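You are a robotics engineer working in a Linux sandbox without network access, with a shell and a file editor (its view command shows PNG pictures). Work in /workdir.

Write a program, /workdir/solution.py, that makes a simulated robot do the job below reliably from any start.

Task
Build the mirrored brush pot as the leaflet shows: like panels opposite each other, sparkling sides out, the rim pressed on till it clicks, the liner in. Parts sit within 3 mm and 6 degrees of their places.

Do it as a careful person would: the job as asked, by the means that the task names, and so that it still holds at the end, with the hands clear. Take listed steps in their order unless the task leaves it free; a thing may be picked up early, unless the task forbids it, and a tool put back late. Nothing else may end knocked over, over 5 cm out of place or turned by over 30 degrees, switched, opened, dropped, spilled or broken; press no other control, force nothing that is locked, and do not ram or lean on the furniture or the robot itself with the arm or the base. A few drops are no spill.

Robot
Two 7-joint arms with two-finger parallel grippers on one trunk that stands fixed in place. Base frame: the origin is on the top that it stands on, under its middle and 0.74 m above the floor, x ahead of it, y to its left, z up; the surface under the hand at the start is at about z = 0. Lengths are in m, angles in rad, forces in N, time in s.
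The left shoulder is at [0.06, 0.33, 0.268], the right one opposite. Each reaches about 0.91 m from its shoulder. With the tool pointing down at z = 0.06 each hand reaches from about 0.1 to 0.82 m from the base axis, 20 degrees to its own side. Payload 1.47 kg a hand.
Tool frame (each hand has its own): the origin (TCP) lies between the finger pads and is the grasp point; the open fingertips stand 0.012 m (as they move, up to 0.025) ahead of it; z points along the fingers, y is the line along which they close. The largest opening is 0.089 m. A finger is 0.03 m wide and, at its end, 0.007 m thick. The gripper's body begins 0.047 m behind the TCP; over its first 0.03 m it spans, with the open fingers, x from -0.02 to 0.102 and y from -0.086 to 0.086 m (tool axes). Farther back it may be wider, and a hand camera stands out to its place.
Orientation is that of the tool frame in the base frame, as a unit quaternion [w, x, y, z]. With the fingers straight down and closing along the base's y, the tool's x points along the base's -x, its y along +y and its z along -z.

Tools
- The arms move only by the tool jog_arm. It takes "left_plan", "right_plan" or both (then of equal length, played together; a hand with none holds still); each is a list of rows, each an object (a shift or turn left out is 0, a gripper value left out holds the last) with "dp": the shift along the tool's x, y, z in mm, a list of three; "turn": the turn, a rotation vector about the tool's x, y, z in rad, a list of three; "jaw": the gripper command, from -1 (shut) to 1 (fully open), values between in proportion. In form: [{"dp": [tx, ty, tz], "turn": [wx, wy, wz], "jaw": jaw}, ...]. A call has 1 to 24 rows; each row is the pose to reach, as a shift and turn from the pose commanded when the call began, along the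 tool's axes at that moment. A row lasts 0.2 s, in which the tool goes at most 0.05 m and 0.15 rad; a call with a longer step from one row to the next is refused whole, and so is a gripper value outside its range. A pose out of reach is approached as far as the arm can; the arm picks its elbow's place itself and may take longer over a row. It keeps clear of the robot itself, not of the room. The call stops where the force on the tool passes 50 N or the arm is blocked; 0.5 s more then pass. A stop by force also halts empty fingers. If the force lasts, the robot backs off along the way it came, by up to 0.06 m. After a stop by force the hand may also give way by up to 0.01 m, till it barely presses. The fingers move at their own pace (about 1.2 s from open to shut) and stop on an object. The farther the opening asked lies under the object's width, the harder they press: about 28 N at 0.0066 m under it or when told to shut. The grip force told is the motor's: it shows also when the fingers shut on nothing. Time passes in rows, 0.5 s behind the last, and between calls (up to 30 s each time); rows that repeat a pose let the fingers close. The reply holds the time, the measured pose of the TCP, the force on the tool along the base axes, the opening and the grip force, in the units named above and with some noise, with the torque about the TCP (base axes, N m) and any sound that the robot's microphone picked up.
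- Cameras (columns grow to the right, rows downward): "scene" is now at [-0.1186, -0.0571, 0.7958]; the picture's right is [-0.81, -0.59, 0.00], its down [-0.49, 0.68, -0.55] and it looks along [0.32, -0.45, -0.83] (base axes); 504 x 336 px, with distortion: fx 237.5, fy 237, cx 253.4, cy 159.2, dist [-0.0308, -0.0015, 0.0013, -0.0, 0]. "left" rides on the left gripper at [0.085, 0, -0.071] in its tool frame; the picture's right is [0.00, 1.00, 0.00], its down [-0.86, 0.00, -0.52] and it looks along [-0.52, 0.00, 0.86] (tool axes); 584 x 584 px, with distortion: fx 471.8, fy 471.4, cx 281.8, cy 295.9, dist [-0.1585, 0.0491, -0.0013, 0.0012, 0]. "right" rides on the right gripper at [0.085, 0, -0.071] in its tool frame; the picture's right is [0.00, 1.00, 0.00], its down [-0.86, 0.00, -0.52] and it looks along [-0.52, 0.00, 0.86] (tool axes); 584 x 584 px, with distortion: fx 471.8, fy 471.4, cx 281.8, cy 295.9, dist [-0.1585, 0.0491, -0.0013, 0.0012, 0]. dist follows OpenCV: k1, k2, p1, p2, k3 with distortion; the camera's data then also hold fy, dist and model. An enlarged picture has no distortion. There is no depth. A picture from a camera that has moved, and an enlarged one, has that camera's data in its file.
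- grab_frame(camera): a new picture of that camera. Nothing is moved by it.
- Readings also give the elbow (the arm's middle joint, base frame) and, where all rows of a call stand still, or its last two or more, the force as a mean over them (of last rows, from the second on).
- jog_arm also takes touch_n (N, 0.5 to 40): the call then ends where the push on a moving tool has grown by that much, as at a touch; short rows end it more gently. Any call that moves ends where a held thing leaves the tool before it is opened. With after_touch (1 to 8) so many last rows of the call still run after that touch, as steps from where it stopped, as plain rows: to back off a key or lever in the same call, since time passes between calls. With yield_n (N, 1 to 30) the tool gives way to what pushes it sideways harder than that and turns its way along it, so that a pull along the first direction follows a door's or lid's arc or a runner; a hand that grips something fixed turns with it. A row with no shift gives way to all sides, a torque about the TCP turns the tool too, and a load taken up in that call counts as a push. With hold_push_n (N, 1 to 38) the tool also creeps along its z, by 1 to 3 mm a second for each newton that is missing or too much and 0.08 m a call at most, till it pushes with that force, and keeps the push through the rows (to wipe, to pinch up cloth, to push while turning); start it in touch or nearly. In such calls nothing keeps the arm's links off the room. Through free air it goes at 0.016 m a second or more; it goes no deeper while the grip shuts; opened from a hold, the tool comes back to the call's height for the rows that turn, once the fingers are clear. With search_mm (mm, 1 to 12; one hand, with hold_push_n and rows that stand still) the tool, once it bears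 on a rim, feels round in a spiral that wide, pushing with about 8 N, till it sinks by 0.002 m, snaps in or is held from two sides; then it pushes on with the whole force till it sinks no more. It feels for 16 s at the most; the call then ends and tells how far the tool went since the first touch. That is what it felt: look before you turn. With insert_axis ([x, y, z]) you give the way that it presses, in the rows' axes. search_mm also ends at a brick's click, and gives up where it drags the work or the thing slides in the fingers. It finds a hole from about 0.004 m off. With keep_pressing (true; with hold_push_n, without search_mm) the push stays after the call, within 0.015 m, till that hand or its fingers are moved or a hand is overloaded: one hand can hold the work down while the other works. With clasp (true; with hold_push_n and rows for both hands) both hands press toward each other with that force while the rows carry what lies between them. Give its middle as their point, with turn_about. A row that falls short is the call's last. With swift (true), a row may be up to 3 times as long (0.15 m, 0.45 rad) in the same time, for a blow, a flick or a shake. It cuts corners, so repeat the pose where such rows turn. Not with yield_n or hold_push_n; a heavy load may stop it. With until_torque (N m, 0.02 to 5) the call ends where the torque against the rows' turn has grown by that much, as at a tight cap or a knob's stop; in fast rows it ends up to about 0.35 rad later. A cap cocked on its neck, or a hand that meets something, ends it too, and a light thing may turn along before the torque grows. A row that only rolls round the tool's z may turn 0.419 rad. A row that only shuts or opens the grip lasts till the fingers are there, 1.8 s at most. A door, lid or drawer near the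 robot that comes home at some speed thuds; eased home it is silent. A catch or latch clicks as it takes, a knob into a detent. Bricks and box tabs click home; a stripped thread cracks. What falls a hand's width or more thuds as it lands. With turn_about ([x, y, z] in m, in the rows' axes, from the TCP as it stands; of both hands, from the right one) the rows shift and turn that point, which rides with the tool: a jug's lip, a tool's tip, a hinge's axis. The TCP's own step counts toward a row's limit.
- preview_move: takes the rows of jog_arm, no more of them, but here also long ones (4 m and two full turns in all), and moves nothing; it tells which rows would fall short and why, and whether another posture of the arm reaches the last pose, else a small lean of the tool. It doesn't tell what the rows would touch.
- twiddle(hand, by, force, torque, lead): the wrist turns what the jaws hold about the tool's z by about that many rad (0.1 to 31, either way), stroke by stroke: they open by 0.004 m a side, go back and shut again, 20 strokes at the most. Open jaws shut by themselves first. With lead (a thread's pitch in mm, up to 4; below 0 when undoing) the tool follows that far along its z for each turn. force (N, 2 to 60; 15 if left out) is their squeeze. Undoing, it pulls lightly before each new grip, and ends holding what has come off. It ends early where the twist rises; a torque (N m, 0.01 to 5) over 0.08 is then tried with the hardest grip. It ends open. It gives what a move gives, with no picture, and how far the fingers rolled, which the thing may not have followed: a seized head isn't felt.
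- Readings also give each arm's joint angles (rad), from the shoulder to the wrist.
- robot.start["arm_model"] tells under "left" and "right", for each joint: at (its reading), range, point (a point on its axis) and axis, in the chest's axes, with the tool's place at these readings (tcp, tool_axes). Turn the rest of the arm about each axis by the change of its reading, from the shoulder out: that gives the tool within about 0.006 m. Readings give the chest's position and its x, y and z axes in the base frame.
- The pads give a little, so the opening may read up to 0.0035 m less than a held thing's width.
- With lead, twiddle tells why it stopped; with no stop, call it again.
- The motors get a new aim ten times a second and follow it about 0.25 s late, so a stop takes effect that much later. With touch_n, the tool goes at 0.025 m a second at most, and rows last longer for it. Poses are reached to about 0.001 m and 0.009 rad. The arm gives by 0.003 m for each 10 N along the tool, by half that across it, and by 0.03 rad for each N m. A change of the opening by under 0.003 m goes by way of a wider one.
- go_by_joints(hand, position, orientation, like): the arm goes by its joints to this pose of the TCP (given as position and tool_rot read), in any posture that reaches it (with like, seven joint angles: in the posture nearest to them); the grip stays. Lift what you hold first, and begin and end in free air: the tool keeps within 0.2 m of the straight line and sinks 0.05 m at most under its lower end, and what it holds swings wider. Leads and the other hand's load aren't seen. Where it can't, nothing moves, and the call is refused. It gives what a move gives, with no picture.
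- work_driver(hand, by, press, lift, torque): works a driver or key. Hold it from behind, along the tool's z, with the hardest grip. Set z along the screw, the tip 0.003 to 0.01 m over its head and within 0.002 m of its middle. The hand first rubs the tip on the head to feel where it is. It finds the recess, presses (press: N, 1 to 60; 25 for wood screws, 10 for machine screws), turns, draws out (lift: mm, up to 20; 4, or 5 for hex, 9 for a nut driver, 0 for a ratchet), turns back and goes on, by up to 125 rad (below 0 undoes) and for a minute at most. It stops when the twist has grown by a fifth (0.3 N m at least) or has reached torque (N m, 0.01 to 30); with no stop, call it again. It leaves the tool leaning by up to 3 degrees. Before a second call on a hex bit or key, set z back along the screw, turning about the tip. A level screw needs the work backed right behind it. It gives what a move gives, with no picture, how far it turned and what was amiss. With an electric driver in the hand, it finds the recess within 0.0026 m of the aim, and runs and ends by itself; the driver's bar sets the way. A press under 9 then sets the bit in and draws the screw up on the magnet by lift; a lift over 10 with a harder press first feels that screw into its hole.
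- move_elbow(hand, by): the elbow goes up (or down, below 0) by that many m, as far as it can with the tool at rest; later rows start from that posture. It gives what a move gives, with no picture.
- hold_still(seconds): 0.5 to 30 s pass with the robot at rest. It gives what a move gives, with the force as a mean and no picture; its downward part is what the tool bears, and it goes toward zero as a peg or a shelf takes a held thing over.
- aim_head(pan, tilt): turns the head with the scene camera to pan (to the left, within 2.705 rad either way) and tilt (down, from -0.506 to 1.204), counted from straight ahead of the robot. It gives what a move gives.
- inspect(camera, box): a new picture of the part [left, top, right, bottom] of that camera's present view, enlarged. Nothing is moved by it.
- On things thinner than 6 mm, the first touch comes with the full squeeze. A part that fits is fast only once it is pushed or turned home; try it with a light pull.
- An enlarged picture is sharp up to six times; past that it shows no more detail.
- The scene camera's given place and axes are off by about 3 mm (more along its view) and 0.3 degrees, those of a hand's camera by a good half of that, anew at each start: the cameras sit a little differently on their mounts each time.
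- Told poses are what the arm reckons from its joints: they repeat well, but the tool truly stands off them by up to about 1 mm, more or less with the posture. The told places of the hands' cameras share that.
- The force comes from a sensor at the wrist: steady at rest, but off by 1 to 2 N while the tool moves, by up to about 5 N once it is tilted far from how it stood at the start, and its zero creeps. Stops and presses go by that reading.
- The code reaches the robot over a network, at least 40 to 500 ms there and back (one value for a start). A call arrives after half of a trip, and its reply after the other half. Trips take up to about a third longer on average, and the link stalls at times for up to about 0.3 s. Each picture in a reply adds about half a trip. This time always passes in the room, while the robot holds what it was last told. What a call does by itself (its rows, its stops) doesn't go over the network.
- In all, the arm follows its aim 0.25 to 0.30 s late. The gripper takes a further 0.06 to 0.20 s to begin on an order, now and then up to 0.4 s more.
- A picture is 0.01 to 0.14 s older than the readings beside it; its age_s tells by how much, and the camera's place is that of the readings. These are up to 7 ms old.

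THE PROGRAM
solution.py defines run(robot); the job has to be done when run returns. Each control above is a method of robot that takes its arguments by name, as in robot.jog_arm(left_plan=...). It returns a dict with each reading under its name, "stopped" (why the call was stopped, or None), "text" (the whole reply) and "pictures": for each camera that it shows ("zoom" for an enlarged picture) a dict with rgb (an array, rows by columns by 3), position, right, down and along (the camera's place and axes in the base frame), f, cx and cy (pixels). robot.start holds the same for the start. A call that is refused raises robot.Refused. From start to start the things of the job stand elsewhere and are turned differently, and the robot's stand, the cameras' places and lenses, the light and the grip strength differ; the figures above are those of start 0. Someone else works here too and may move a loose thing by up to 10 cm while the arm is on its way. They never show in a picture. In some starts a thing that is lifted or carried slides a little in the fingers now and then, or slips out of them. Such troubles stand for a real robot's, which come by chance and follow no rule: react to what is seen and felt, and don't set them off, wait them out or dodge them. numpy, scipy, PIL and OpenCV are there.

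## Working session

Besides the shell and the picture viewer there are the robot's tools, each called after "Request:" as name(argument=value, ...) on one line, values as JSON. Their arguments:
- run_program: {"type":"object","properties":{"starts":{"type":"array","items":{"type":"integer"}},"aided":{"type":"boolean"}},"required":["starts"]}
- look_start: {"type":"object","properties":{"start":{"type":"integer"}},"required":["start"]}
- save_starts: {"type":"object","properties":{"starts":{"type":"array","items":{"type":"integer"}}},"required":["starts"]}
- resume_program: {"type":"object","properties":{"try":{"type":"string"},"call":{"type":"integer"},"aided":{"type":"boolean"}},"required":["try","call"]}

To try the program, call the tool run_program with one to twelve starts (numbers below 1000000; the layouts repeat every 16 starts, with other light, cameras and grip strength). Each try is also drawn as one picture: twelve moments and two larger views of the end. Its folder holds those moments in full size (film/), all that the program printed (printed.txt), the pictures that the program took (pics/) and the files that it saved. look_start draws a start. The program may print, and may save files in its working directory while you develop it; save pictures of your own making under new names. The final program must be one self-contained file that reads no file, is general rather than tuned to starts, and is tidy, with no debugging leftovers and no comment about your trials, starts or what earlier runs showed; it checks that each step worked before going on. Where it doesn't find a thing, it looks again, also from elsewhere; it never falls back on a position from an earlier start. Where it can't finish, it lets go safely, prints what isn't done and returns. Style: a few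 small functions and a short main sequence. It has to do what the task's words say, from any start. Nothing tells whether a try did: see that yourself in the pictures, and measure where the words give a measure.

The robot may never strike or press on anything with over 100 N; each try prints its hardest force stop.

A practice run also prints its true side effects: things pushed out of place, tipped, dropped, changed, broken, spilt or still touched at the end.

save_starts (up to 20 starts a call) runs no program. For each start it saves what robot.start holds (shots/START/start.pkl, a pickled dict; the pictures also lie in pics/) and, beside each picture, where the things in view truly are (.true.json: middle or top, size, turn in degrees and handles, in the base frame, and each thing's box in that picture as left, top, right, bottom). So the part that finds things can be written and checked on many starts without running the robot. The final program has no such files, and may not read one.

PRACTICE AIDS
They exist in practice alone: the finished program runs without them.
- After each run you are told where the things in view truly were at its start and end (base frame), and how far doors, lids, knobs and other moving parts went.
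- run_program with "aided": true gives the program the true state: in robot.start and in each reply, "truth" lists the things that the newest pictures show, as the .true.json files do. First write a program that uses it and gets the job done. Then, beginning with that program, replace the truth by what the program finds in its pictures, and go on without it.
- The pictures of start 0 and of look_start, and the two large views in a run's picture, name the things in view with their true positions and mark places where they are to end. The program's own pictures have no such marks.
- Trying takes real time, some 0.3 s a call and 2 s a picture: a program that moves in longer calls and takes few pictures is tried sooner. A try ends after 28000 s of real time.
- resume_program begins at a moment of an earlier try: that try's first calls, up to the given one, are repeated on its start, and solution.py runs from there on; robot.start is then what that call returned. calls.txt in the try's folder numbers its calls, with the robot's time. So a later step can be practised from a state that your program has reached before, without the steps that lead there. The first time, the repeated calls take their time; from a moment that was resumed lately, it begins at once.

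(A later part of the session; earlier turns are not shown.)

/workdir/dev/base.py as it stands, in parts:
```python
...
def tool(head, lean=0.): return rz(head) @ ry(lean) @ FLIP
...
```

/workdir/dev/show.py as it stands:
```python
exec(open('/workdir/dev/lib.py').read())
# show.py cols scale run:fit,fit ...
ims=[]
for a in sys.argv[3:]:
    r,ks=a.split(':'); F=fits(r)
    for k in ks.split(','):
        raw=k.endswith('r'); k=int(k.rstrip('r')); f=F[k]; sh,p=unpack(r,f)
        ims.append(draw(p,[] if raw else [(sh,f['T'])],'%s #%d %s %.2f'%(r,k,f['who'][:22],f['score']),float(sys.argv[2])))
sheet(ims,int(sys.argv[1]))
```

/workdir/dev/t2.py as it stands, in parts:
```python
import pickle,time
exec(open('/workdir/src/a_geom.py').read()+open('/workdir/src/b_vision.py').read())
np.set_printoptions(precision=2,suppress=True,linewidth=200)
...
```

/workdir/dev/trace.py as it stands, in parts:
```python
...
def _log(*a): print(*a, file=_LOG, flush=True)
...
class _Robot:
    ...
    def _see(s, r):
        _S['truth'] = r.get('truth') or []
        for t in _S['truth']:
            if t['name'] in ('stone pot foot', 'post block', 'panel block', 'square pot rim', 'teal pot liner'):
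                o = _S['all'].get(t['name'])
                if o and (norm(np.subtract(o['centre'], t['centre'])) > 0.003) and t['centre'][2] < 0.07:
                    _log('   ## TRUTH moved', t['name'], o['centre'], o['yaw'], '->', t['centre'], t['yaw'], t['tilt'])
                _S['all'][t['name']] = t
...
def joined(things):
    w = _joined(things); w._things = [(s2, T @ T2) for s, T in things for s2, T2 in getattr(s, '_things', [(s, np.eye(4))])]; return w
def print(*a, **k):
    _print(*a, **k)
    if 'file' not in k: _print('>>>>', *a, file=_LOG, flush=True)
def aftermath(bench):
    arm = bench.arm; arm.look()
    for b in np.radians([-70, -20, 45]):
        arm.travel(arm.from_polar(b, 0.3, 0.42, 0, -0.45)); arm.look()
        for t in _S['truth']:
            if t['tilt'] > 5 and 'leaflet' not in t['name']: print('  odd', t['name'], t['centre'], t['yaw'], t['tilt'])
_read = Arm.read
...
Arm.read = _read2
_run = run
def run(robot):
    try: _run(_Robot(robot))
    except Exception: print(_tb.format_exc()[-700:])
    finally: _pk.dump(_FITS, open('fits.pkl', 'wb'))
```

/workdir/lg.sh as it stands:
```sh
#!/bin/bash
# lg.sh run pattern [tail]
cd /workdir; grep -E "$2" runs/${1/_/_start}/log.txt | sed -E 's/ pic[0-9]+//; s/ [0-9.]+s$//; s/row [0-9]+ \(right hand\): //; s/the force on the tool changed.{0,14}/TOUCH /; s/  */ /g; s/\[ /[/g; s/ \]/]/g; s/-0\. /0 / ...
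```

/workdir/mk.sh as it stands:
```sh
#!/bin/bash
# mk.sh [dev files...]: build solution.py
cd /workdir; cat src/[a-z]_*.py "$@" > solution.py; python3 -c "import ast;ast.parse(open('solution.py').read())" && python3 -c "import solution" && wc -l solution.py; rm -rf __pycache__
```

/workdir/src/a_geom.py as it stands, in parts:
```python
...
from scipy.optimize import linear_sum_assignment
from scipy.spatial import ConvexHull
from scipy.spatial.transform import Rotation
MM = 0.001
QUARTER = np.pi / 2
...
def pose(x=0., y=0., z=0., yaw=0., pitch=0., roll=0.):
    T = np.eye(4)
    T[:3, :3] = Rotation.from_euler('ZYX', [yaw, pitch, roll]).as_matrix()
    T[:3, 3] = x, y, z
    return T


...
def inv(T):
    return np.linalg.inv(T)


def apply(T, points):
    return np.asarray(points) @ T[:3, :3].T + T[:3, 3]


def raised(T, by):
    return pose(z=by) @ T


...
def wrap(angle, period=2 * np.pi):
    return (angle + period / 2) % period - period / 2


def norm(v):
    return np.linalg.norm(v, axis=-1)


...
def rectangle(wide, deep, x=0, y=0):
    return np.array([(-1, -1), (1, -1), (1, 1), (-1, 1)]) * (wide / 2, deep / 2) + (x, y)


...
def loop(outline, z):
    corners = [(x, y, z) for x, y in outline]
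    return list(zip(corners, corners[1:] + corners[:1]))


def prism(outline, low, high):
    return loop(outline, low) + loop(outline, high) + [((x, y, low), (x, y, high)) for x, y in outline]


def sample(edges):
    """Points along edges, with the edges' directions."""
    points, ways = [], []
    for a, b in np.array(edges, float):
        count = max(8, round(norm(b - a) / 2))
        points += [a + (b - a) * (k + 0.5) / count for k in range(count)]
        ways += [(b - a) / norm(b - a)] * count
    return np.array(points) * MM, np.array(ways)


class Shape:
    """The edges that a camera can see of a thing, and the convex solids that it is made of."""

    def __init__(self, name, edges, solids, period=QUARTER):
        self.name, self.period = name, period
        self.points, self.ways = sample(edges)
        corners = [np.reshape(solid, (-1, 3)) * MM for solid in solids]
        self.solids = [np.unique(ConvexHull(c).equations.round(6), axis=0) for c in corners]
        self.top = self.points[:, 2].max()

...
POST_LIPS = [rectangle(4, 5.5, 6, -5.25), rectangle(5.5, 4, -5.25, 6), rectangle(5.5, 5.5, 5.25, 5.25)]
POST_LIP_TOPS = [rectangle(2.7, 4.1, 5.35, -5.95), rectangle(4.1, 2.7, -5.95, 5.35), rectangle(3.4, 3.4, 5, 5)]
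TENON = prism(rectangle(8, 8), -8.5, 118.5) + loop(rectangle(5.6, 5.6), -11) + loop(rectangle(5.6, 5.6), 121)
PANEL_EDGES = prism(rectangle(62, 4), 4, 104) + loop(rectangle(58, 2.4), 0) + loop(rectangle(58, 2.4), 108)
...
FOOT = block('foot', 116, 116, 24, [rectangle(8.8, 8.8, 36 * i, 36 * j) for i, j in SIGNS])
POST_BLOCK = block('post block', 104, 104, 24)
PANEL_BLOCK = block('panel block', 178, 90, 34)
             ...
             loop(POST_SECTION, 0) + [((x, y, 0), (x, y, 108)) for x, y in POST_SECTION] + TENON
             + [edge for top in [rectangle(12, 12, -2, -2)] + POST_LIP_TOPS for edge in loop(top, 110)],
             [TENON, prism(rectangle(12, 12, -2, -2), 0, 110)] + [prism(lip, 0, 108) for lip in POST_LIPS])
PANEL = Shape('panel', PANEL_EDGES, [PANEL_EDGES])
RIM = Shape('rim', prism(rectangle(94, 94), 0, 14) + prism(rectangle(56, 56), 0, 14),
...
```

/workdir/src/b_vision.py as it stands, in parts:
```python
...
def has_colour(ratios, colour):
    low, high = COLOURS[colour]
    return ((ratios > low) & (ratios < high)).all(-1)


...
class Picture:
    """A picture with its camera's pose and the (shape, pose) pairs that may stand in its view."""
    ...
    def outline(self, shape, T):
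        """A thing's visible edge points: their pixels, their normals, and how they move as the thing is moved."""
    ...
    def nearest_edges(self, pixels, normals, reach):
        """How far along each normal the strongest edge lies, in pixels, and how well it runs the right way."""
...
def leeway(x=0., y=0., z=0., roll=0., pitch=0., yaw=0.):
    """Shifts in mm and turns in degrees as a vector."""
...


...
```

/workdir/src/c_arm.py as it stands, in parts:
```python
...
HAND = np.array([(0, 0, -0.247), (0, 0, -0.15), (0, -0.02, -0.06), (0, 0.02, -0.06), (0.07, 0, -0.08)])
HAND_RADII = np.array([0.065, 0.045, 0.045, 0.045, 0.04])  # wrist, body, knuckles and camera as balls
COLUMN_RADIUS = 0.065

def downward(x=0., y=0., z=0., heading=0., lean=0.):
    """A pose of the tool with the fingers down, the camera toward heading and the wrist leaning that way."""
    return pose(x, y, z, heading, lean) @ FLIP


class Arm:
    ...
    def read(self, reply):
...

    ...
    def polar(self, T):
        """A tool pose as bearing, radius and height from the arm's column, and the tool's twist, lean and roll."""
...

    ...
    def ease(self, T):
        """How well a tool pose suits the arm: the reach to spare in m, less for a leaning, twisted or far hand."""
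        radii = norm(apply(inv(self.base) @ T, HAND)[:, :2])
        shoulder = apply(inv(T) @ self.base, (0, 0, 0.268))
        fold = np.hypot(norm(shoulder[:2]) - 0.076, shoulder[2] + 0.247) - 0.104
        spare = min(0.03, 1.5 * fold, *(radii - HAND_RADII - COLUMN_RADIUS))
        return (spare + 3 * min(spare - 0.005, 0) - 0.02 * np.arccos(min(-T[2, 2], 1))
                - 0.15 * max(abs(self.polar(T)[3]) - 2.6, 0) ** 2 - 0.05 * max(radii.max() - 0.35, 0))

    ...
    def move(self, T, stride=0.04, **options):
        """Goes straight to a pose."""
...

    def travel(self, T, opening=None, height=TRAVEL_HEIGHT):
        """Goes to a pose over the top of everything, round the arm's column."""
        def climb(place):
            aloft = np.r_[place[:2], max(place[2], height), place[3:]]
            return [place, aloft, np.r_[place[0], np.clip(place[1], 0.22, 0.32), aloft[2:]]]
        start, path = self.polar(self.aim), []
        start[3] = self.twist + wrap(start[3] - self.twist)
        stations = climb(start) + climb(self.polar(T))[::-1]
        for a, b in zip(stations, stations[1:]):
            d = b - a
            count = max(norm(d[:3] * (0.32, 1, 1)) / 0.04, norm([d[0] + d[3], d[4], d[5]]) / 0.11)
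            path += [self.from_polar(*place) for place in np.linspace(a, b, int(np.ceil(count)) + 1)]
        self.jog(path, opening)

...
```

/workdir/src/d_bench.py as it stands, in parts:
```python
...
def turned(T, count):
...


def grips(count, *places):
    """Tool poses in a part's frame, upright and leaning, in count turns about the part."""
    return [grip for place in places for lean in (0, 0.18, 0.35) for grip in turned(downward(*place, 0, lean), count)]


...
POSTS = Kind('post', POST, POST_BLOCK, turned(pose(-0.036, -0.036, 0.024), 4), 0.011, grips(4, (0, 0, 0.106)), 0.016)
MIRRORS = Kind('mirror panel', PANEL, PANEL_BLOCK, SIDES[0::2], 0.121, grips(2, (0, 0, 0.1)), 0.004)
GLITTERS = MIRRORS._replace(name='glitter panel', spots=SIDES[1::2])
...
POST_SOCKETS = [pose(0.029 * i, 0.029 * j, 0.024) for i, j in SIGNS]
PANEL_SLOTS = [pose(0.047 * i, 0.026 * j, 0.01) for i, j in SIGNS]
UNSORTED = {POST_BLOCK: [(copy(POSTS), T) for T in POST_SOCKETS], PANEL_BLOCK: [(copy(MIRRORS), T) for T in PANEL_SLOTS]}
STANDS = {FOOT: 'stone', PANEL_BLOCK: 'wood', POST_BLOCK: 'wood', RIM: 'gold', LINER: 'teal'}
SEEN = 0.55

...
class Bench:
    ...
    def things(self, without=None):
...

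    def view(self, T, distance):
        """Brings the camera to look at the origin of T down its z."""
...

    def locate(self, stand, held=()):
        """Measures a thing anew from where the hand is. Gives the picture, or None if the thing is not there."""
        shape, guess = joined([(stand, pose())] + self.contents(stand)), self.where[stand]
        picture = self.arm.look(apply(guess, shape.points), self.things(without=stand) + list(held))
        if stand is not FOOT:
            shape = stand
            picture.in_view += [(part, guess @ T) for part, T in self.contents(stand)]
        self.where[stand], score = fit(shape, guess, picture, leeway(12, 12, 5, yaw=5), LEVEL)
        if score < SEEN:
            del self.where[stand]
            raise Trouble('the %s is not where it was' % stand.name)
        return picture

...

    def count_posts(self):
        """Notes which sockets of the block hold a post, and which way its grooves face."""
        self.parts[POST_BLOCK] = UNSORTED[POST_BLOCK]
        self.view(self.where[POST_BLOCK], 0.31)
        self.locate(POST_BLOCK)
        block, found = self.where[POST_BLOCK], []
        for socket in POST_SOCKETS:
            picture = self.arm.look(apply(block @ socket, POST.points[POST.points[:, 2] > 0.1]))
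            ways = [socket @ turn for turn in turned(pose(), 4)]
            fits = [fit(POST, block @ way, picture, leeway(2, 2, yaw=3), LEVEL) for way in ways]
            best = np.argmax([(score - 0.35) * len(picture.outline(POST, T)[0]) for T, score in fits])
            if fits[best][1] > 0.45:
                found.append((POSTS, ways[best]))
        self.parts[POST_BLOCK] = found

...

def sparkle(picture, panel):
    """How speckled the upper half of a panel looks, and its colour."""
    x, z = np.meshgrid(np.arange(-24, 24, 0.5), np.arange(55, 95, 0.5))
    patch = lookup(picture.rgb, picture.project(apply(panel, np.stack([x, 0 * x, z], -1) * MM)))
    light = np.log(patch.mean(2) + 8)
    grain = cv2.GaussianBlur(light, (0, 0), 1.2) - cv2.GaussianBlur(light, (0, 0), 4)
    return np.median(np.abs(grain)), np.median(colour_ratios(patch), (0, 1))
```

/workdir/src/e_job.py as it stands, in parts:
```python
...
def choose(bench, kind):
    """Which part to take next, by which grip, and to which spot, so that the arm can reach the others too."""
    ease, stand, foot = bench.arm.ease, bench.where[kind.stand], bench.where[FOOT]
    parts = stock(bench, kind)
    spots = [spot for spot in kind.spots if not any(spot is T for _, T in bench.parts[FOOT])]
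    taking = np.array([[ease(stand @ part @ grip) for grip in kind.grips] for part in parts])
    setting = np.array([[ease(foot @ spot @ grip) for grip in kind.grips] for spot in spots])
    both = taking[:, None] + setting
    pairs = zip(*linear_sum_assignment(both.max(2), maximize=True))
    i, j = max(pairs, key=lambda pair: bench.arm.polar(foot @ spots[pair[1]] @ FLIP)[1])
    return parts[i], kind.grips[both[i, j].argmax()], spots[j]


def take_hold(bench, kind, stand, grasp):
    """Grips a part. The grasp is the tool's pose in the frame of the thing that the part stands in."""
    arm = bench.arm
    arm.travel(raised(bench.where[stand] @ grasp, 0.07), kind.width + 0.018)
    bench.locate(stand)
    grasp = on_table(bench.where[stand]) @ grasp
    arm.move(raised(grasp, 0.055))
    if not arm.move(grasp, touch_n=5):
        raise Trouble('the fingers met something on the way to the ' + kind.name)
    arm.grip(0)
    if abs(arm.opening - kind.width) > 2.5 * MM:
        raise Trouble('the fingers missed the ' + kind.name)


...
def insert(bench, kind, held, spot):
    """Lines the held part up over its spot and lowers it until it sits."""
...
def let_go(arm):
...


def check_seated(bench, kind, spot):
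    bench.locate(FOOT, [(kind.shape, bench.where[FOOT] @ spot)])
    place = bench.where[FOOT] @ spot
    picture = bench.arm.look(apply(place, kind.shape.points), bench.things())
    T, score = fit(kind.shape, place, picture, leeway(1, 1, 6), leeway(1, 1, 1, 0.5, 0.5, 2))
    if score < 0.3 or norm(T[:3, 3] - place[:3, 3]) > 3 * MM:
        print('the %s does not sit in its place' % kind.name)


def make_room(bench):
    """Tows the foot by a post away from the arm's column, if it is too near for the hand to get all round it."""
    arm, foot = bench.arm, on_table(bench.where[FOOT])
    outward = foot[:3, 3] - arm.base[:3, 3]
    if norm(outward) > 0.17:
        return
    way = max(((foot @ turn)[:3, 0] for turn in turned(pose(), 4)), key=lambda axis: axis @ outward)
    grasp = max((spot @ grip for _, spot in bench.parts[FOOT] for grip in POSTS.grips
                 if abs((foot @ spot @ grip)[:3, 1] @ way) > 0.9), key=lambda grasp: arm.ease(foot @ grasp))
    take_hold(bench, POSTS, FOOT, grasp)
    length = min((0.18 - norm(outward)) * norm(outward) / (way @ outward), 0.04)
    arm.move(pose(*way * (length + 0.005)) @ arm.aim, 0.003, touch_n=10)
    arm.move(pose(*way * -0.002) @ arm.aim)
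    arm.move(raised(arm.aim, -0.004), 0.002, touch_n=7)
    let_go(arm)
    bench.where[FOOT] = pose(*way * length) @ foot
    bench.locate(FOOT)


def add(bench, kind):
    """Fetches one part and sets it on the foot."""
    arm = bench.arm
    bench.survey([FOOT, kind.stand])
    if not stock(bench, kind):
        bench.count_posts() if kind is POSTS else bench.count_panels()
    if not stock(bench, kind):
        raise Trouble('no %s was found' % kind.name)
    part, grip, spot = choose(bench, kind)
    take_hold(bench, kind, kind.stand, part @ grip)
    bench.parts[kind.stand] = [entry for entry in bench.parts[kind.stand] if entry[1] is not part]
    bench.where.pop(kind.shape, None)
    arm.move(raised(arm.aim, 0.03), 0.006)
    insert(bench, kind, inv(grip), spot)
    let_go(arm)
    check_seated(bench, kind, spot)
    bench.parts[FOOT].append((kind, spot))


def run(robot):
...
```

View /tmp/v.png

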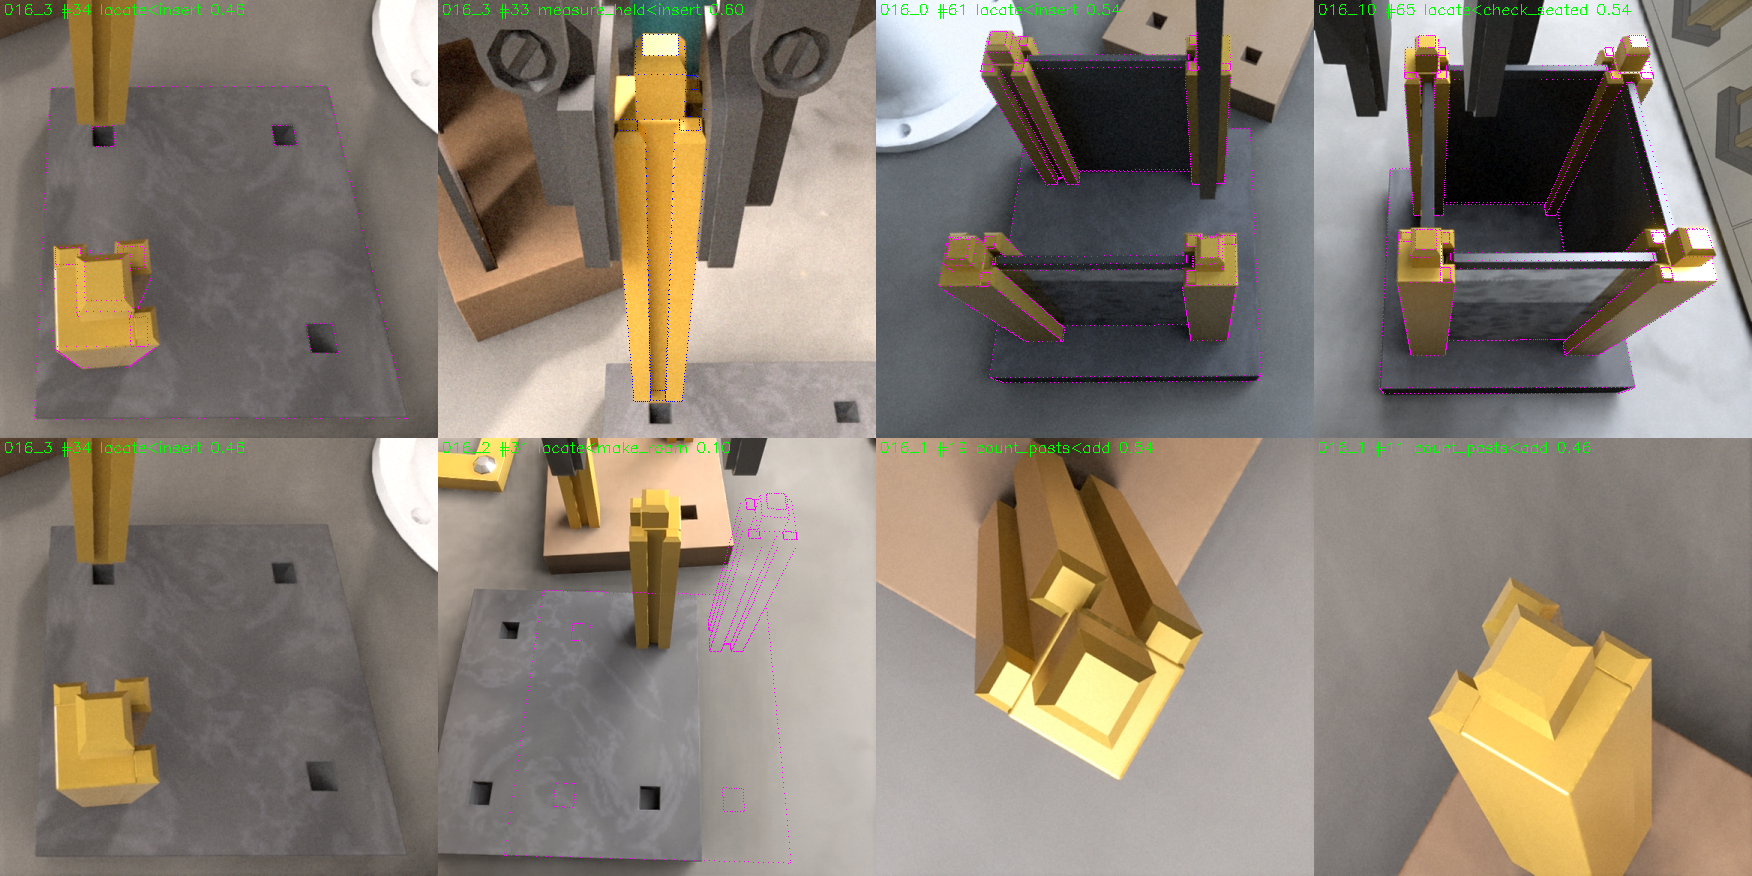

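```bash
cd /workdir && python3 - <<'E'
s=open('src/a_geom.py').read()
a=s.index("POST_LIP_TOPS ="); b=s.index("TENON =")
s=s[:a]+s[b:]
s=s.replace("+ [edge for top in [rectangle(12, 12, -2, -2)] + POST_LIP_TOPS for edge in loop(top, 110)],","+ [((-8, -8, 110), (-8, 7, 110)), ((-8, -8, 110), (7, -8, 110))],")
s=s.replace("def sample(edges):","def sample(edges, least):").replace("max(8, round","max(least, round").replace("solids, period=QUARTER):","solids, period=QUARTER, least=4):").replace("sample(edges)","sample(edges, least)")
s=s.replace("PANEL = Shape('panel', PANEL_EDGES, [PANEL_EDGES])","GROOVE = Shape('groove', [((8, y, 25), (8, y, 105)) for y in (-2.5, 2.5)], [prism(rectangle(16, 16), 0, 110)])\nPANEL = Shape('panel', PANEL_EDGES, [PANEL_EDGES], least=8)")
open('src/a_geom.py','w').write(s)

s=open('src/c_arm.py').read()
a=s.index("HAND = "); b=s.index("COLUMN_RADIUS")
s=s[:a]+"""HAND = MM * np.array([(0, 0, -247, 65), (0, 0, -150, 45), (70, 0, -80, 40), (0, -20, -60, 45), (0, 20, -60, 45),
                      (0, -18, 12, 16), (0, 18, 12, 16)])  # wrist, body, camera, knuckles and fingers as balls
"""+s[b:]
s=s.replace("@ T, HAND)","@ T, HAND[:, :3])").replace("HAND_RADII","HAND[:, 3]")
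open('src/c_arm.py','w').write(s)

s=open('src/d_bench.py').read()
s=s.replace("""    return [grip for place in places for lean in (0, 0.18, 0.35) for grip in turned(downward(*place, 0, lean), count)]""",
"""    return [raised(grip, 0.009 * lean) for place in places for lean in (0, 0.18, 0.35)
            for grip in turned(downward(*place, lean=lean), count)]""")
s=s.replace("SEEN = 0.55","SEEN = 0.4")
a=s.index("    def count_posts"); b=s.index("def sparkle")
s=s[:a]+'''    def both_sides(self, block, heading):
        """Pictures of a block from two opposite sides, each with the block's pose in it."""
        self.parts[block], views = UNSORTED[block], []
        for side in turned(pose(z=0.075, yaw=heading, pitch=0.5), 2):
            self.view(self.where[block] @ side, 0.33)
            views.append((self.locate(block), self.where[block]))
        return views

    def count_posts(self):
        """Notes which sockets of the block hold a post, and which way its grooves face."""
        views, found = self.both_sides(POST_BLOCK, -QUARTER / 2), []
        for socket in POST_SOCKETS:
            ways = [socket @ turn for turn in turned(pose(), 4)]
            faces = np.array([max(groove(picture, block @ way) for picture, block in views) for way in ways])
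            pairs = faces + np.roll(faces, -1)
            _log('grooves', faces * 100)
            if pairs.max() > 0.7:
                found.append((POSTS, ways[pairs.argmax()]))
        self.parts[POST_BLOCK] = found

    def count_panels(self):
        """Notes which slots of the block hold which panel, and which of its sides sparkles."""
        views, found = self.both_sides(PANEL_BLOCK, -QUARTER), []
        for slot in PANEL_SLOTS:
            grains, tints = zip(*[sparkle(picture, block @ slot) for picture, block in views])
            front = np.argmax(grains)
            _log('sparkle', np.array(grains) * 1000, (tints[front] - self.grey) * 100)
            if max(grains) > max(0.015, 1.5 * min(grains)):
                kind = GLITTERS if has_colour(tints[front] - self.grey, 'gold') else MIRRORS
                found.append((kind, slot @ pose(yaw=np.pi * front)))
        self.parts[PANEL_BLOCK] = found

    def ease(self, stand, grasps):
        """How well each of the tool poses in a thing's frame suits the arm and keeps clear of the other things."""
        others = cKDTree(joined(self.things(without=stand)).points)
        tools = [self.where[stand] @ grasp for grasp in grasps]
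        gaps = [(others.query(apply(T, HAND[:, :3]))[0] - HAND[:, 3]).min() for T in tools]
        return [self.arm.ease(T) + min(gap - 0.015, 0) for T, gap in zip(tools, gaps)]


def groove(picture, post):
    """How clearly a groove shows on the face toward the post's x."""
    pixels, normals, _ = Picture(picture.data, picture.camera).outline(GROOVE, post)
    return picture.nearest_edges(pixels, normals, 3)[1].mean() if len(pixels) > 40 else 0.


'''+s[b:]
open('src/d_bench.py','w').write(s)

s=open('src/e_job.py').read()
s=s.replace("    ease, stand, foot = bench.arm.ease, bench.where[kind.stand], bench.where[FOOT]\n","    foot = bench.where[FOOT]\n")
s=s.replace("[[ease(stand @ part @ grip) for grip in kind.grips] for part in parts]","[bench.ease(kind.stand, part @ kind.grips) for part in parts]")
s=s.replace("[[ease(foot @ spot @ grip) for grip in kind.grips] for spot in spots]","[bench.ease(FOOT, spot @ kind.grips) for spot in spots]")
s=s.replace("    if not arm.move(grasp, touch_n=5):","    arm.move(grasp, touch_n=5)\n    if norm(arm.tool[:3, 3] - grasp[:3, 3]) > 3 * MM:")
a=s.index("    arm.move(pose(*way * (length"); b=s.index("def add(")
s=s[:a]+'''    start = raised(arm.aim, 0.0015)
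    arm.move(start)
    arm.move(pose(*way * (length + 0.005)) @ start, 0.003, touch_n=20)
    arm.move(pose(*way * -0.002) @ arm.aim)
    bench.where[FOOT] = pose(*(arm.tool - start)[:2, 3]) @ foot
    arm.move(raised(arm.aim, 0.03), 0.006)
    insert(bench, POSTS, inv(grip), spot)
    let_go(arm)


'''+s[b:]
a=s.index("    grasp = max((spot @ grip"); b=s.index("    length = ")
s=s[:a]+'''    spot, grip = max(((spot, grip) for _, spot in bench.parts[FOOT] for grip in POSTS.grips
                      if abs((foot @ spot @ grip)[:3, 1] @ way) > 0.9), key=lambda pair: arm.ease(foot @ pair[0] @ pair[1]))
    take_hold(bench, POSTS, FOOT, spot @ grip)
'''+s[b:]
s=s.replace("""    check_seated(bench, kind, spot)
    bench.parts[FOOT].append((kind, spot))
""","""    bench.parts[FOOT].append((kind, spot))
    check_seated(bench, kind, spot)
""").replace("bench.locate(FOOT, [(kind.shape, bench.where[FOOT] @ spot)])","bench.locate(FOOT)").replace("kind.shape.points), bench.things())","kind.shape.points), [t for t in bench.things() if not np.allclose(t[1], place)])")
open('src/e_job.py','w').write(s)
s=open('src/c_arm.py').read()
s=s.replace("""        stations = climb(start) + climb(self.polar(T))[::-1]
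""","""        end = self.polar(T)
        near = norm(T[:2, 3] - self.aim[:2, 3]) < 0.015 and norm(end[3:] - start[3:]) < 0.2
        stations = [start, end] if near else climb(start) + climb(end)[::-1]
""")
open('src/c_arm.py','w').write(s)
s=open('src/d_bench.py').read()
s=s.replace("leeway(12, 12, 5, yaw=5)","leeway(12, 12, 5, yaw=7)")
open('src/d_bench.py','w').write(s)
s=open('dev/trace.py').read()
s=s.replace("""    try: _run(_Robot(robot))
""","""    try: _run(_Robot(robot)); _verdict(robot)
""").replace("_run = run\n","""def _verdict(robot):
    T = _S['truth'] + _S['last']; f = [t for t in T if 'foot' in t['name']]
    if not f: return
    F = inv(pose(*f[0]['centre'][:2], 0, np.radians(f[0]['yaw']))); o = {}
    for t in T[::-1]:
        c = apply(F, t['centre'])
        if norm(c[:2]) < 0.06 and 'foot' not in t['name']:
            g = np.round(c[:2] / .036); z, y0 = {'post': (.079, 135), 'panel': (.078, 90), 'rim': (.143, 0), 'liner': (.092, 0)}[t['name'].split()[-1]]
            dy = wrap(t['yaw'] - f[0]['yaw'] - np.degrees(np.arctan2(g[1], g[0])) - y0, 360 if y0 else 90 if z > .1 else .1)
            o[t['name'][:2], *g] = (norm(c - [*g * .036, z]) * 1000, max(abs(dy), t['tilt']))
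    print('VERDICT', len(o), 'parts, worst mm/deg', np.max(list(o.values()), 0) if o else '')
_run = run
""").replace("        _S['truth'] = r.get('truth') or []\n","        _S['last'] = (_S['truth'] + _S.get('last', []))[:150]; _S['truth'] = r.get('truth') or []\n")
s=s.replace("if t['tilt'] > 5 and","if t['tilt'] > 5 and t['centre'][2] < 0.3 and")
open('dev/trace.py','w').write(s)
E
sed -i 's/import ConvexHull/import ConvexHull, cKDTree/' src/a_geom.py; ./mk.sh dev/trace.py
```

```text
840 solution.py
```

Request:
run_program(starts=[34,37,43,46,47], aided=true)

```text
start 34: the program ran to its end; ended at 173 s after 70 calls; force stops 0; side effects: pot post2 is still touched; picture: runs/017_start34/film.png
truly, at the start (base frame, m): stone pot foot middle [0.197, -0.33, 0.012], turned -94.0 degrees; grooved post middle [0.206, -0.169, 0.079], turned 180.0 degrees; crushed mirror panel middle [0.136, -0.54, 0.064], turned -68.0 degrees; grooved post middle [0.206, -0.227, 0.079], turned 180.0 degrees; glitter panel middle [0.169, -0.628, 0.064], turned -68.0 degrees; grooved post middle [0.264, -0.169, 0.079], turned 180.0 degrees; crushed mirror panel middle [0.184, -0.521, 0.064], turned -68.0 degrees; grooved post middle [0.264, -0.227, 0.079], turned 180.0 degrees; glitter panel middle [0.217, -0.609, 0.064], turned -68.0 degrees; teal pot liner middle [0.318, -0.53, 0.068], turned 175.0 degrees; brush pot leaflet middle [0.528, -0.343, 0.133], turned -80.0 degrees; post block middle [0.235, -0.198, 0.012], turned -90.0 degrees; braced canvas middle [0.27, 0.095, 0.008], turned 0.0 degrees; panel block middle [0.176, -0.575, 0.017], turned -68.0 degrees
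truly, at the end (base frame, m): stone pot foot middle [0.243, -0.326, 0.03], turned -93.0 degrees; grooved post middle [0.206, -0.169, 0.079], turned 180.0 degrees; crushed mirror panel middle [0.136, -0.54, 0.064], turned -68.0 degrees; grooved post middle [0.206, -0.227, 0.079], turned 180.0 degrees; glitter panel middle [0.169, -0.628, 0.064], turned -68.0 degrees; grooved post middle [0.278, -0.298, 0.111], turned 176.0 degrees; grooved post middle [0.264, -0.227, 0.079], turned 180.0 degrees; glitter panel middle [0.217, -0.609, 0.064], turned -68.0 degrees; teal pot liner middle [0.318, -0.53, 0.068], turned 175.0 degrees; square pot rim middle [0.111, -0.136, 0.009], turned 81.0 degrees; post block middle [0.235, -0.198, 0.012], turned -90.0 degrees; brush pot leaflet middle [0.528, -0.343, 0.133], turned -80.0 degrees; panel block middle [0.176, -0.575, 0.017], turned -68.0 degrees; short frame moulding middle [0.275, 0.295, 0.011], turned -180.0 degrees; braced canvas middle [0.27, 0.095, 0.008], turned 0.0 degrees
Traceback (most recent call last):
  File "solution.py", line 838, in run
    try: _run(_Robot(robot)); _verdict(robot)
         ~~~~^^^^^^^^^^^^^^^
  File "solution.py", line 757, in run
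    make_room(bench)
    ~~~~~~~~~^^^^^^^
  File "solution.py", line 716, in make_room
    insert(bench, POSTS, inv(grip), spot)
    ~~~~~~^^^^^^^^^^^^^^^^^^^^^^^^^^^^^^^
  File "solution.py", line 673, in insert
    bench.locate(FOOT, [(kind.shape, arm.tool @ held)])
    ~~~~~~~~~~~~^^^^^^^^^^^^^^^^^^^^^^^^^^^^^^^^^^^^^^^
  File "solution.py", line 525, in locate
    raise Trouble('the %s is not where it was' % stand.name)
<run_path>.Trouble: the foot is not where it was

start 37: the program ran to its end; ended at 194 s after 75 calls; force stops 0; side effects: pot post3 is still touched; picture: runs/017_start37/film.png
truly, at the start (base frame, m): stone pot foot middle [0.191, -0.39, 0.012], turned -9.0 degrees; grooved post middle [0.24, -0.189, 0.079], turned 172.0 degrees; crushed mirror panel middle [0.242, -0.571, 0.064], turned -56.0 degrees; grooved post middle [0.233, -0.247, 0.079], turned 172.0 degrees; glitter panel middle [0.292, -0.65, 0.064], turned -56.0 degrees; grooved post middle [0.298, -0.197, 0.079], turned 172.0 degrees; crushed mirror panel middle [0.285, -0.541, 0.064], turned -56.0 degrees; grooved post middle [0.29, -0.254, 0.079], turned 172.0 degrees; glitter panel middle [0.335, -0.621, 0.064], turned -56.0 degrees; teal pot liner middle [0.086, -0.526, 0.068], turned -93.0 degrees; square pot rim middle [0.064, -0.195, 0.009], turned 82.0 degrees; brush pot leaflet middle [0.528, -0.353, 0.133], turned -99.0 degrees; braced canvas middle [0.27, 0.045, 0.008], turned 0.0 degrees; post block middle [0.265, -0.222, 0.012], turned -98.0 degrees; panel block middle [0.289, -0.596, 0.017], turned -56.0 degrees; short frame moulding middle [0.275, 0.167, 0.011], turned -180.0 degrees
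truly, at the end (base frame, m): stone pot foot middle [0.234, -0.401, 0.028], turned -7.0 degrees; grooved post middle [0.24, -0.189, 0.079], turned 172.0 degrees; crushed mirror panel middle [0.242, -0.571, 0.064], turned -56.0 degrees; grooved post middle [0.233, -0.247, 0.079], turned 172.0 degrees; glitter panel middle [0.292, -0.65, 0.064], turned -56.0 degrees; grooved post middle [0.298, -0.197, 0.079], turned 172.0 degrees; crushed mirror panel middle [0.285, -0.541, 0.064], turned -56.0 degrees; grooved post middle [0.262, -0.438, 0.109], turned 82.0 degrees; glitter panel middle [0.335, -0.621, 0.064], turned -56.0 degrees; teal pot liner middle [0.086, -0.526, 0.068], turned -93.0 degrees; square pot rim middle [0.064, -0.195, 0.009], turned 82.0 degrees; panel block middle [0.289, -0.596, 0.017], turned -56.0 degrees; post block middle [0.265, -0.222, 0.012], turned -98.0 degrees; brush pot leaflet middle [0.528, -0.353, 0.133], turned -99.0 degrees; short frame moulding middle [0.275, 0.167, 0.011], turned -180.0 degrees; short frame moulding middle [0.275, 0.245, 0.011], turned -180.0 degrees
Traceback (most recent call last):
  File "solution.py", line 838, in run
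    try: _run(_Robot(robot)); _verdict(robot)
         ~~~~^^^^^^^^^^^^^^^
  File "solution.py", line 757, in run
    make_room(bench)
    ~~~~~~~~~^^^^^^^
  File "solution.py", line 716, in make_room
    insert(bench, POSTS, inv(grip), spot)
    ~~~~~~^^^^^^^^^^^^^^^^^^^^^^^^^^^^^^^
  File "solution.py", line 673, in insert
    bench.locate(FOOT, [(kind.shape, arm.tool @ held)])
    ~~~~~~~~~~~~^^^^^^^^^^^^^^^^^^^^^^^^^^^^^^^^^^^^^^^
  File "solution.py", line 525, in locate
    raise Trouble('the %s is not where it was' % stand.name)
<run_path>.Trouble: the foot is not where it was

start 43: the program ran to its end; ended at 191 s after 71 calls; force stops 0; side effects: pot post3 is still touched; picture: runs/017_start43/film.png
truly, at the start (base frame, m): stone pot foot middle [0.187, -0.389, 0.012], turned 86.0 degrees; grooved post middle [0.269, -0.222, 0.079], turned 176.0 degrees; crushed mirror panel middle [0.1, -0.537, 0.064], turned -118.0 degrees; grooved post middle [0.265, -0.279, 0.079], turned 176.0 degrees; glitter panel middle [0.053, -0.619, 0.064], turned -118.0 degrees; grooved post middle [0.327, -0.225, 0.079], turned 176.0 degrees; crushed mirror panel middle [0.146, -0.562, 0.064], turned -118.0 degrees; grooved post middle [0.323, -0.283, 0.079], turned 176.0 degrees; glitter panel middle [0.098, -0.643, 0.064], turned -118.0 degrees; teal pot liner middle [0.262, -0.63, 0.068], turned 1.0 degrees; square pot rim middle [0.208, -0.107, 0.009], turned 93.0 degrees; braced canvas middle [0.27, 0.045, 0.008], turned 0.0 degrees; short frame moulding middle [0.275, 0.166, 0.011], turned 180.0 degrees; panel block middle [0.099, -0.59, 0.017], turned -118.0 degrees; post block middle [0.296, -0.252, 0.012], turned -94.0 degrees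; short frame moulding middle [0.275, 0.244, 0.011], turned 180.0 degrees
truly, at the end (base frame, m): stone pot foot middle [0.232, -0.398, 0.03], turned 86.0 degrees; grooved post middle [0.269, -0.222, 0.079], turned 176.0 degrees; crushed mirror panel middle [0.1, -0.537, 0.064], turned -118.0 degrees; grooved post middle [0.265, -0.279, 0.079], turned 176.0 degrees; glitter panel middle [0.053, -0.619, 0.064], turned -118.0 degrees; grooved post middle [0.327, -0.225, 0.079], turned 176.0 degrees; crushed mirror panel middle [0.146, -0.562, 0.064], turned -118.0 degrees; grooved post middle [0.263, -0.432, 0.111], turned 87.0 degrees; glitter panel middle [0.098, -0.643, 0.064], turned -118.0 degrees; teal pot liner middle [0.262, -0.63, 0.068], turned 1.0 degrees; square pot rim middle [0.208, -0.107, 0.009], turned 93.0 degrees; post block middle [0.296, -0.252, 0.012], turned -94.0 degrees; brush pot leaflet middle [0.503, -0.462, 0.133], turned -98.0 degrees; panel block middle [0.099, -0.59, 0.017], turned -118.0 degrees; short frame moulding middle [0.275, 0.166, 0.011], turned 180.0 degrees; short frame moulding middle [0.275, 0.244, 0.011], turned 180.0 degrees
Traceback (most recent call last):
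  File "solution.py", line 838, in run
    try: _run(_Robot(robot)); _verdict(robot)
         ~~~~^^^^^^^^^^^^^^^
  File "solution.py", line 757, in run
    make_room(bench)
    ~~~~~~~~~^^^^^^^
  File "solution.py", line 716, in make_room
    insert(bench, POSTS, inv(grip), spot)
    ~~~~~~^^^^^^^^^^^^^^^^^^^^^^^^^^^^^^^
  File "solution.py", line 673, in insert
    bench.locate(FOOT, [(kind.shape, arm.tool @ held)])
    ~~~~~~~~~~~~^^^^^^^^^^^^^^^^^^^^^^^^^^^^^^^^^^^^^^^
  File "solution.py", line 525, in locate
    raise Trouble('the %s is not where it was' % stand.name)
<run_path>.Trouble: the foot is not where it was

start 46: the program ran to its end; ended at 180 s after 73 calls; force stops 0; side effects: pot post1 is still touched; picture: runs/017_start46/film.png
truly, at the start (base frame, m): stone pot foot middle [0.187, -0.403, 0.012], turned 80.0 degrees; crushed mirror panel middle [0.255, -0.541, 0.064], turned -97.0 degrees; glitter panel middle [0.241, -0.634, 0.064], turned -97.0 degrees; grooved post middle [0.261, -0.235, 0.079], turned 178.0 degrees; crushed mirror panel middle [0.307, -0.547, 0.064], turned -97.0 degrees; grooved post middle [0.259, -0.293, 0.079], turned 178.0 degrees; glitter panel middle [0.292, -0.64, 0.064], turned -97.0 degrees; teal pot liner middle [0.051, -0.507, 0.068], turned 46.0 degrees; square pot rim middle [0.414, -0.121, 0.009], turned 129.0 degrees; panel block middle [0.274, -0.591, 0.017], turned -97.0 degrees; braced canvas middle [0.27, 0.045, 0.008], turned 0.0 degrees; short frame moulding middle [0.275, 0.167, 0.011], turned -180.0 degrees
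truly, at the end (base frame, m): stone pot foot middle [0.228, -0.416, 0.029], turned 80.0 degrees; grooved post middle [0.203, -0.234, 0.079], turned 178.0 degrees; crushed mirror panel middle [0.255, -0.541, 0.064], turned -97.0 degrees; grooved post middle [0.257, -0.452, 0.11], turned 81.0 degrees; glitter panel middle [0.241, -0.634, 0.064], turned -97.0 degrees; grooved post middle [0.261, -0.235, 0.079], turned 178.0 degrees; crushed mirror panel middle [0.307, -0.547, 0.064], turned -97.0 degrees; grooved post middle [0.259, -0.293, 0.079], turned 178.0 degrees; glitter panel middle [0.292, -0.64, 0.064], turned -97.0 degrees; teal pot liner middle [0.051, -0.507, 0.068], turned 46.0 degrees; square pot rim middle [0.414, -0.121, 0.009], turned 129.0 degrees; panel block middle [0.274, -0.591, 0.017], turned -97.0 degrees; post block middle [0.231, -0.263, 0.012], turned -92.0 degrees; brush pot leaflet middle [0.541, -0.467, 0.133], turned -75.0 degrees; short frame moulding middle [0.275, 0.167, 0.011], turned -180.0 degrees; short frame moulding middle [0.275, 0.245, 0.011], turned -180.0 degrees
Traceback (most recent call last):
  File "solution.py", line 838, in run
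    try: _run(_Robot(robot)); _verdict(robot)
         ~~~~^^^^^^^^^^^^^^^
  File "solution.py", line 757, in run
    make_room(bench)
    ~~~~~~~~~^^^^^^^
  File "solution.py", line 716, in make_room
    insert(bench, POSTS, inv(grip), spot)
    ~~~~~~^^^^^^^^^^^^^^^^^^^^^^^^^^^^^^^
  File "solution.py", line 673, in insert
    bench.locate(FOOT, [(kind.shape, arm.tool @ held)])
    ~~~~~~~~~~~~^^^^^^^^^^^^^^^^^^^^^^^^^^^^^^^^^^^^^^^
  File "solution.py", line 525, in locate
    raise Trouble('the %s is not where it was' % stand.name)
<run_path>.Trouble: the foot is not where it was

start 47: the program ran to its end; ended at 485 s after 211 calls; force stops 0; side effects: none; picture: runs/017_start47/film.png
truly, at the start (base frame, m): stone pot foot middle [0.221, -0.262, 0.012], turned 85.0 degrees; grooved post middle [0.099, -0.08, 0.079], turned -174.0 degrees; crushed mirror panel middle [0.263, -0.397, 0.064], turned -78.0 degrees; grooved post middle [0.105, -0.137, 0.079], turned -174.0 degrees; glitter panel middle [0.279, -0.489, 0.064], turned -78.0 degrees; grooved post middle [0.157, -0.074, 0.079], turned -174.0 degrees; crushed mirror panel middle [0.314, -0.386, 0.064], turned -78.0 degrees; grooved post middle [0.163, -0.132, 0.079], turned -174.0 degrees; glitter panel middle [0.33, -0.478, 0.064], turned -78.0 degrees; teal pot liner middle [0.143, -0.432, 0.068], turned 130.0 degrees; square pot rim middle [0.361, 0.024, 0.009], turned 6.0 degrees; brush pot leaflet middle [0.547, -0.238, 0.133], turned -89.0 degrees; panel block middle [0.297, -0.438, 0.017], turned -78.0 degrees; braced canvas middle [0.27, 0.195, 0.008], turned 0.0 degrees
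truly, at the end (base frame, m): stone pot foot middle [0.221, -0.262, 0.012], turned 85.0 degrees; grooved post middle [0.181, -0.295, 0.079], turned -5.0 degrees; crushed mirror panel middle [0.256, -0.266, 0.078], turned 85.0 degrees; glitter panel middle [0.217, -0.298, 0.078], turned -5.0 degrees; grooved post middle [0.188, -0.223, 0.079], turned -95.0 degrees; crushed mirror panel middle [0.185, -0.259, 0.078], turned -96.0 degrees; grooved post middle [0.26, -0.23, 0.079], turned 175.0 degrees; glitter panel middle [0.224, -0.226, 0.078], turned 174.0 degrees; teal pot liner middle [0.223, -0.26, 0.093], turned -55.0 degrees; square pot rim middle [0.221, -0.262, 0.143], turned 85.0 degrees; post block middle [0.131, -0.106, 0.012], turned -84.0 degrees; panel block middle [0.297, -0.438, 0.017], turned -78.0 degrees; brush pot leaflet middle [0.547, -0.238, 0.133], turned -89.0 degrees; braced canvas middle [0.27, 0.195, 0.008], turned 0.0 degrees
VERDICT 10 parts, worst mm/deg [3. 1.]
```

```bash
cd /workdir; ./lg.sh 017_47 . 36 | grep -v travel | cut -c1-170; for s in 34 37 43 46 47; do ./lg.sh 017_$s 'grooves|sparkle' | sed -E 's/(-?[0-9]+)\.[0-9]/\1/g; s/grooves|sparkle//' | tr '\n' ' '; echo; done; ./lg.sh 017_34 make_room 6; python3 dev/show.py 4 0.75 017_47:56,57,58,60,61,62,63,65
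```

```text
 fit#51 check_seated<add panel 0.79 [0.1 0.1 -0.3 -0.1 0 0.2] ERR [1 0 0.4] yaw -0.2 tilt 0/0.2
 fit#52 locate<take_hold rim 0.71 [1.8 -1.2 2.3 0 0 -0.1] ERR [0.4 -0.3 -0.8] yaw 0.2 tilt 0/0.0
181 t418 move<take_hold [324.1 19.7 82.7] F [-0.1 -0.1 0.3] o36.9 g0 q7 2.45 
182 t421 move<take_hold [324.3 19.8 26.3] F [-0.2 0.1 0.4] o36.9 g0 q7 2.52 
183 t423 grip<take_hold [324.4 19.9 26.5] F [-0.7 -0.5 2.6] o18.9 g28 q7 2.52 
184 t424 move<add [323.7 20.1 57.1] F [-0.2 -0.1 -0.6] o18.9 g28 q7 2.48 
 fit#53 measure_held<insert rim 0.64 [0.3 0 -0.1 0.1 0 -0.1] ERR [0.7 -0.3 -0.1] yaw 0.6 tilt 0/0.7 SLID [-0.4 -0.3 -0.3]
 fit#54 locate<insert foot 0.66 [-0.1 0 -0.1 0 0 0] ERR [0 -0.3 0.5] yaw -0.4 tilt 0/0.1
189 t435 move<insert [216.8 -299.3 176] F [-0.1 0.2 -0.2] o18.9 g28 q7 0.69 
190 t439 insert<add [217.4 -299.8 161.2] F [0.4 0.5 1.7] o18.9 g28 q7 0.68 TOUCH ard=snap
191 t440 grip<let_go [217.4 -299.8 161.1] F [-0.1 -0.1 0.4] o34.1 g0 q7 0.68 
192 t442 move<let_go [216.8 -299.7 231.2] F [-0.2 -0.1 0.2] o34.1 g0 q7 0.70 
 fit#55 locate<check_seated foot 0.63 [-0.1 0.3 -1 0 0 0] ERR [-0.3 -0.4 -0.4] yaw -0.3 tilt 0/0.1
 fit#56 check_seated<add rim 0.70 [0 -0.5 0.1 0 0 0] ERR [0.5 -0.5 -0.4] yaw -0.3 tilt 0/0.1
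 fit#57 locate<take_hold liner 0.73 [0.4 1.1 1.6 0 0 -2] ERR [0.4 -1.4 0.6] yaw 0.3 tilt 0/0.0
198 t452 move<take_hold [142.5 -433.2 192.2] F [-0.4 0.1 0.6] o71.9 g0 q7 0.96 
199 t455 move<take_hold [143 -432.9 137.8] F [-0.2 0.2 0.4] o71.9 g0 q7 0.93 
200 t457 grip<take_hold [143.1 -432.9 137.9] F [-0.3 0.1 0.7] o52.7 g27 q7 0.93 
201 t459 move<add [143.5 -432.8 167.1] F [-0.3 0.1 0.1] o52.7 g27 q7 0.95 
 fit#58 measure_held<insert liner 0.90 [-2.3 0.7 0.5 0.1 0.1 -0.1] ERR [1.1 -1.3 0.4] yaw -0.2 tilt 0/0.2 SLID [-0.5 0 0.6]
 fit#59 locate<insert foot 0.73 [0.1 0.3 0 0 0.1 -0.1] ERR [-0.6 -0.3 -0.5] yaw -0.5 tilt 0/0.1
206 t472 move<insert [219.7 -260.8 289.9] F [0 -0.2 -0.3] o52.7 g28 q7 -0.73 
207 t480 insert<add [219.7 -260.5 172.2] F [0.6 -0.1 1] o52.7 g28 q7 -0.70 TOUCH 
208 t481 grip<let_go [218.6 -260.1 172.4] F [-0.2 0 0.1] o67.9 g0 q7 -0.70 
209 t483 move<let_go [218.2 -260 242.2] F [0 0 -0.3] o67.9 g0 q7 -0.71 
 fit#60 locate<check_seated foot 0.68 [-0.1 -0.2 -0.1 0 0 0.1] ERR [-0.4 -0.4 -0.5] yaw -0.3 tilt 0/0.2
 fit#61 check_seated<add liner 0.65 [-0.6 0.1 -1.6 -0.2 -0.4 0] ERR [-1.3 -2.6 -3.1] yaw -0.1 tilt 1/0.5
>>>> VERDICT 10 parts, worst mm/deg [3 1]
 [2 7 99 95]  [0 7 98 81]  [3 7 98 97]  [3 5 98 97] 
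 [15 95 98 5]  [8 95 97 4]  [12 99 92 4]  [8 55 95 3] 
 [9 95 97 5]  [5 97 97 5]  [6 98 94 5]  [7 71 86 5] 
 [9 98 98 4]  [8 99 98 4]  [16 99 97 2]  [23 96 96 4] 
 [7 10 99 97]  [5 7 98 73]  [7 10 97 81]  [5 6 98 87]  [10 33] [34 99]  [8 34] [15 10]  [9 25] [-2 -3]  [10 30] [22 71] 
64 t164 move<make_room [234.9 -296.4 131.3] F [-0.1 -0.2 -0.5] o16.0 g27 q7 1.44 
65 t168 move<make_room [278.7 -300.1 130.9] F [-2.2 0.2 -2.3] o16.0 g28 q7 1.40 
66 t169 move<make_room [277.6 -299.9 130.9] F [0.4 0.2 -3.4] o16.0 g28 q7 1.40 
67 t171 move<make_room [277.7 -299.1 161.4] F [0.8 0.5 -7.3] o16.0 g28 q7 1.40 
 make_room(bench)
 File "solution.py", line 716, in make_roomTraceback (most recent call last):
  File "/workdir/dev/show.py", line 7, in <module>
    raw=k.endswith('r'); k=int(k.rstrip('r')); f=F[k]; sh,p=unpack(r,f)
                                                 ~^^^
IndexError: list index out of range
```

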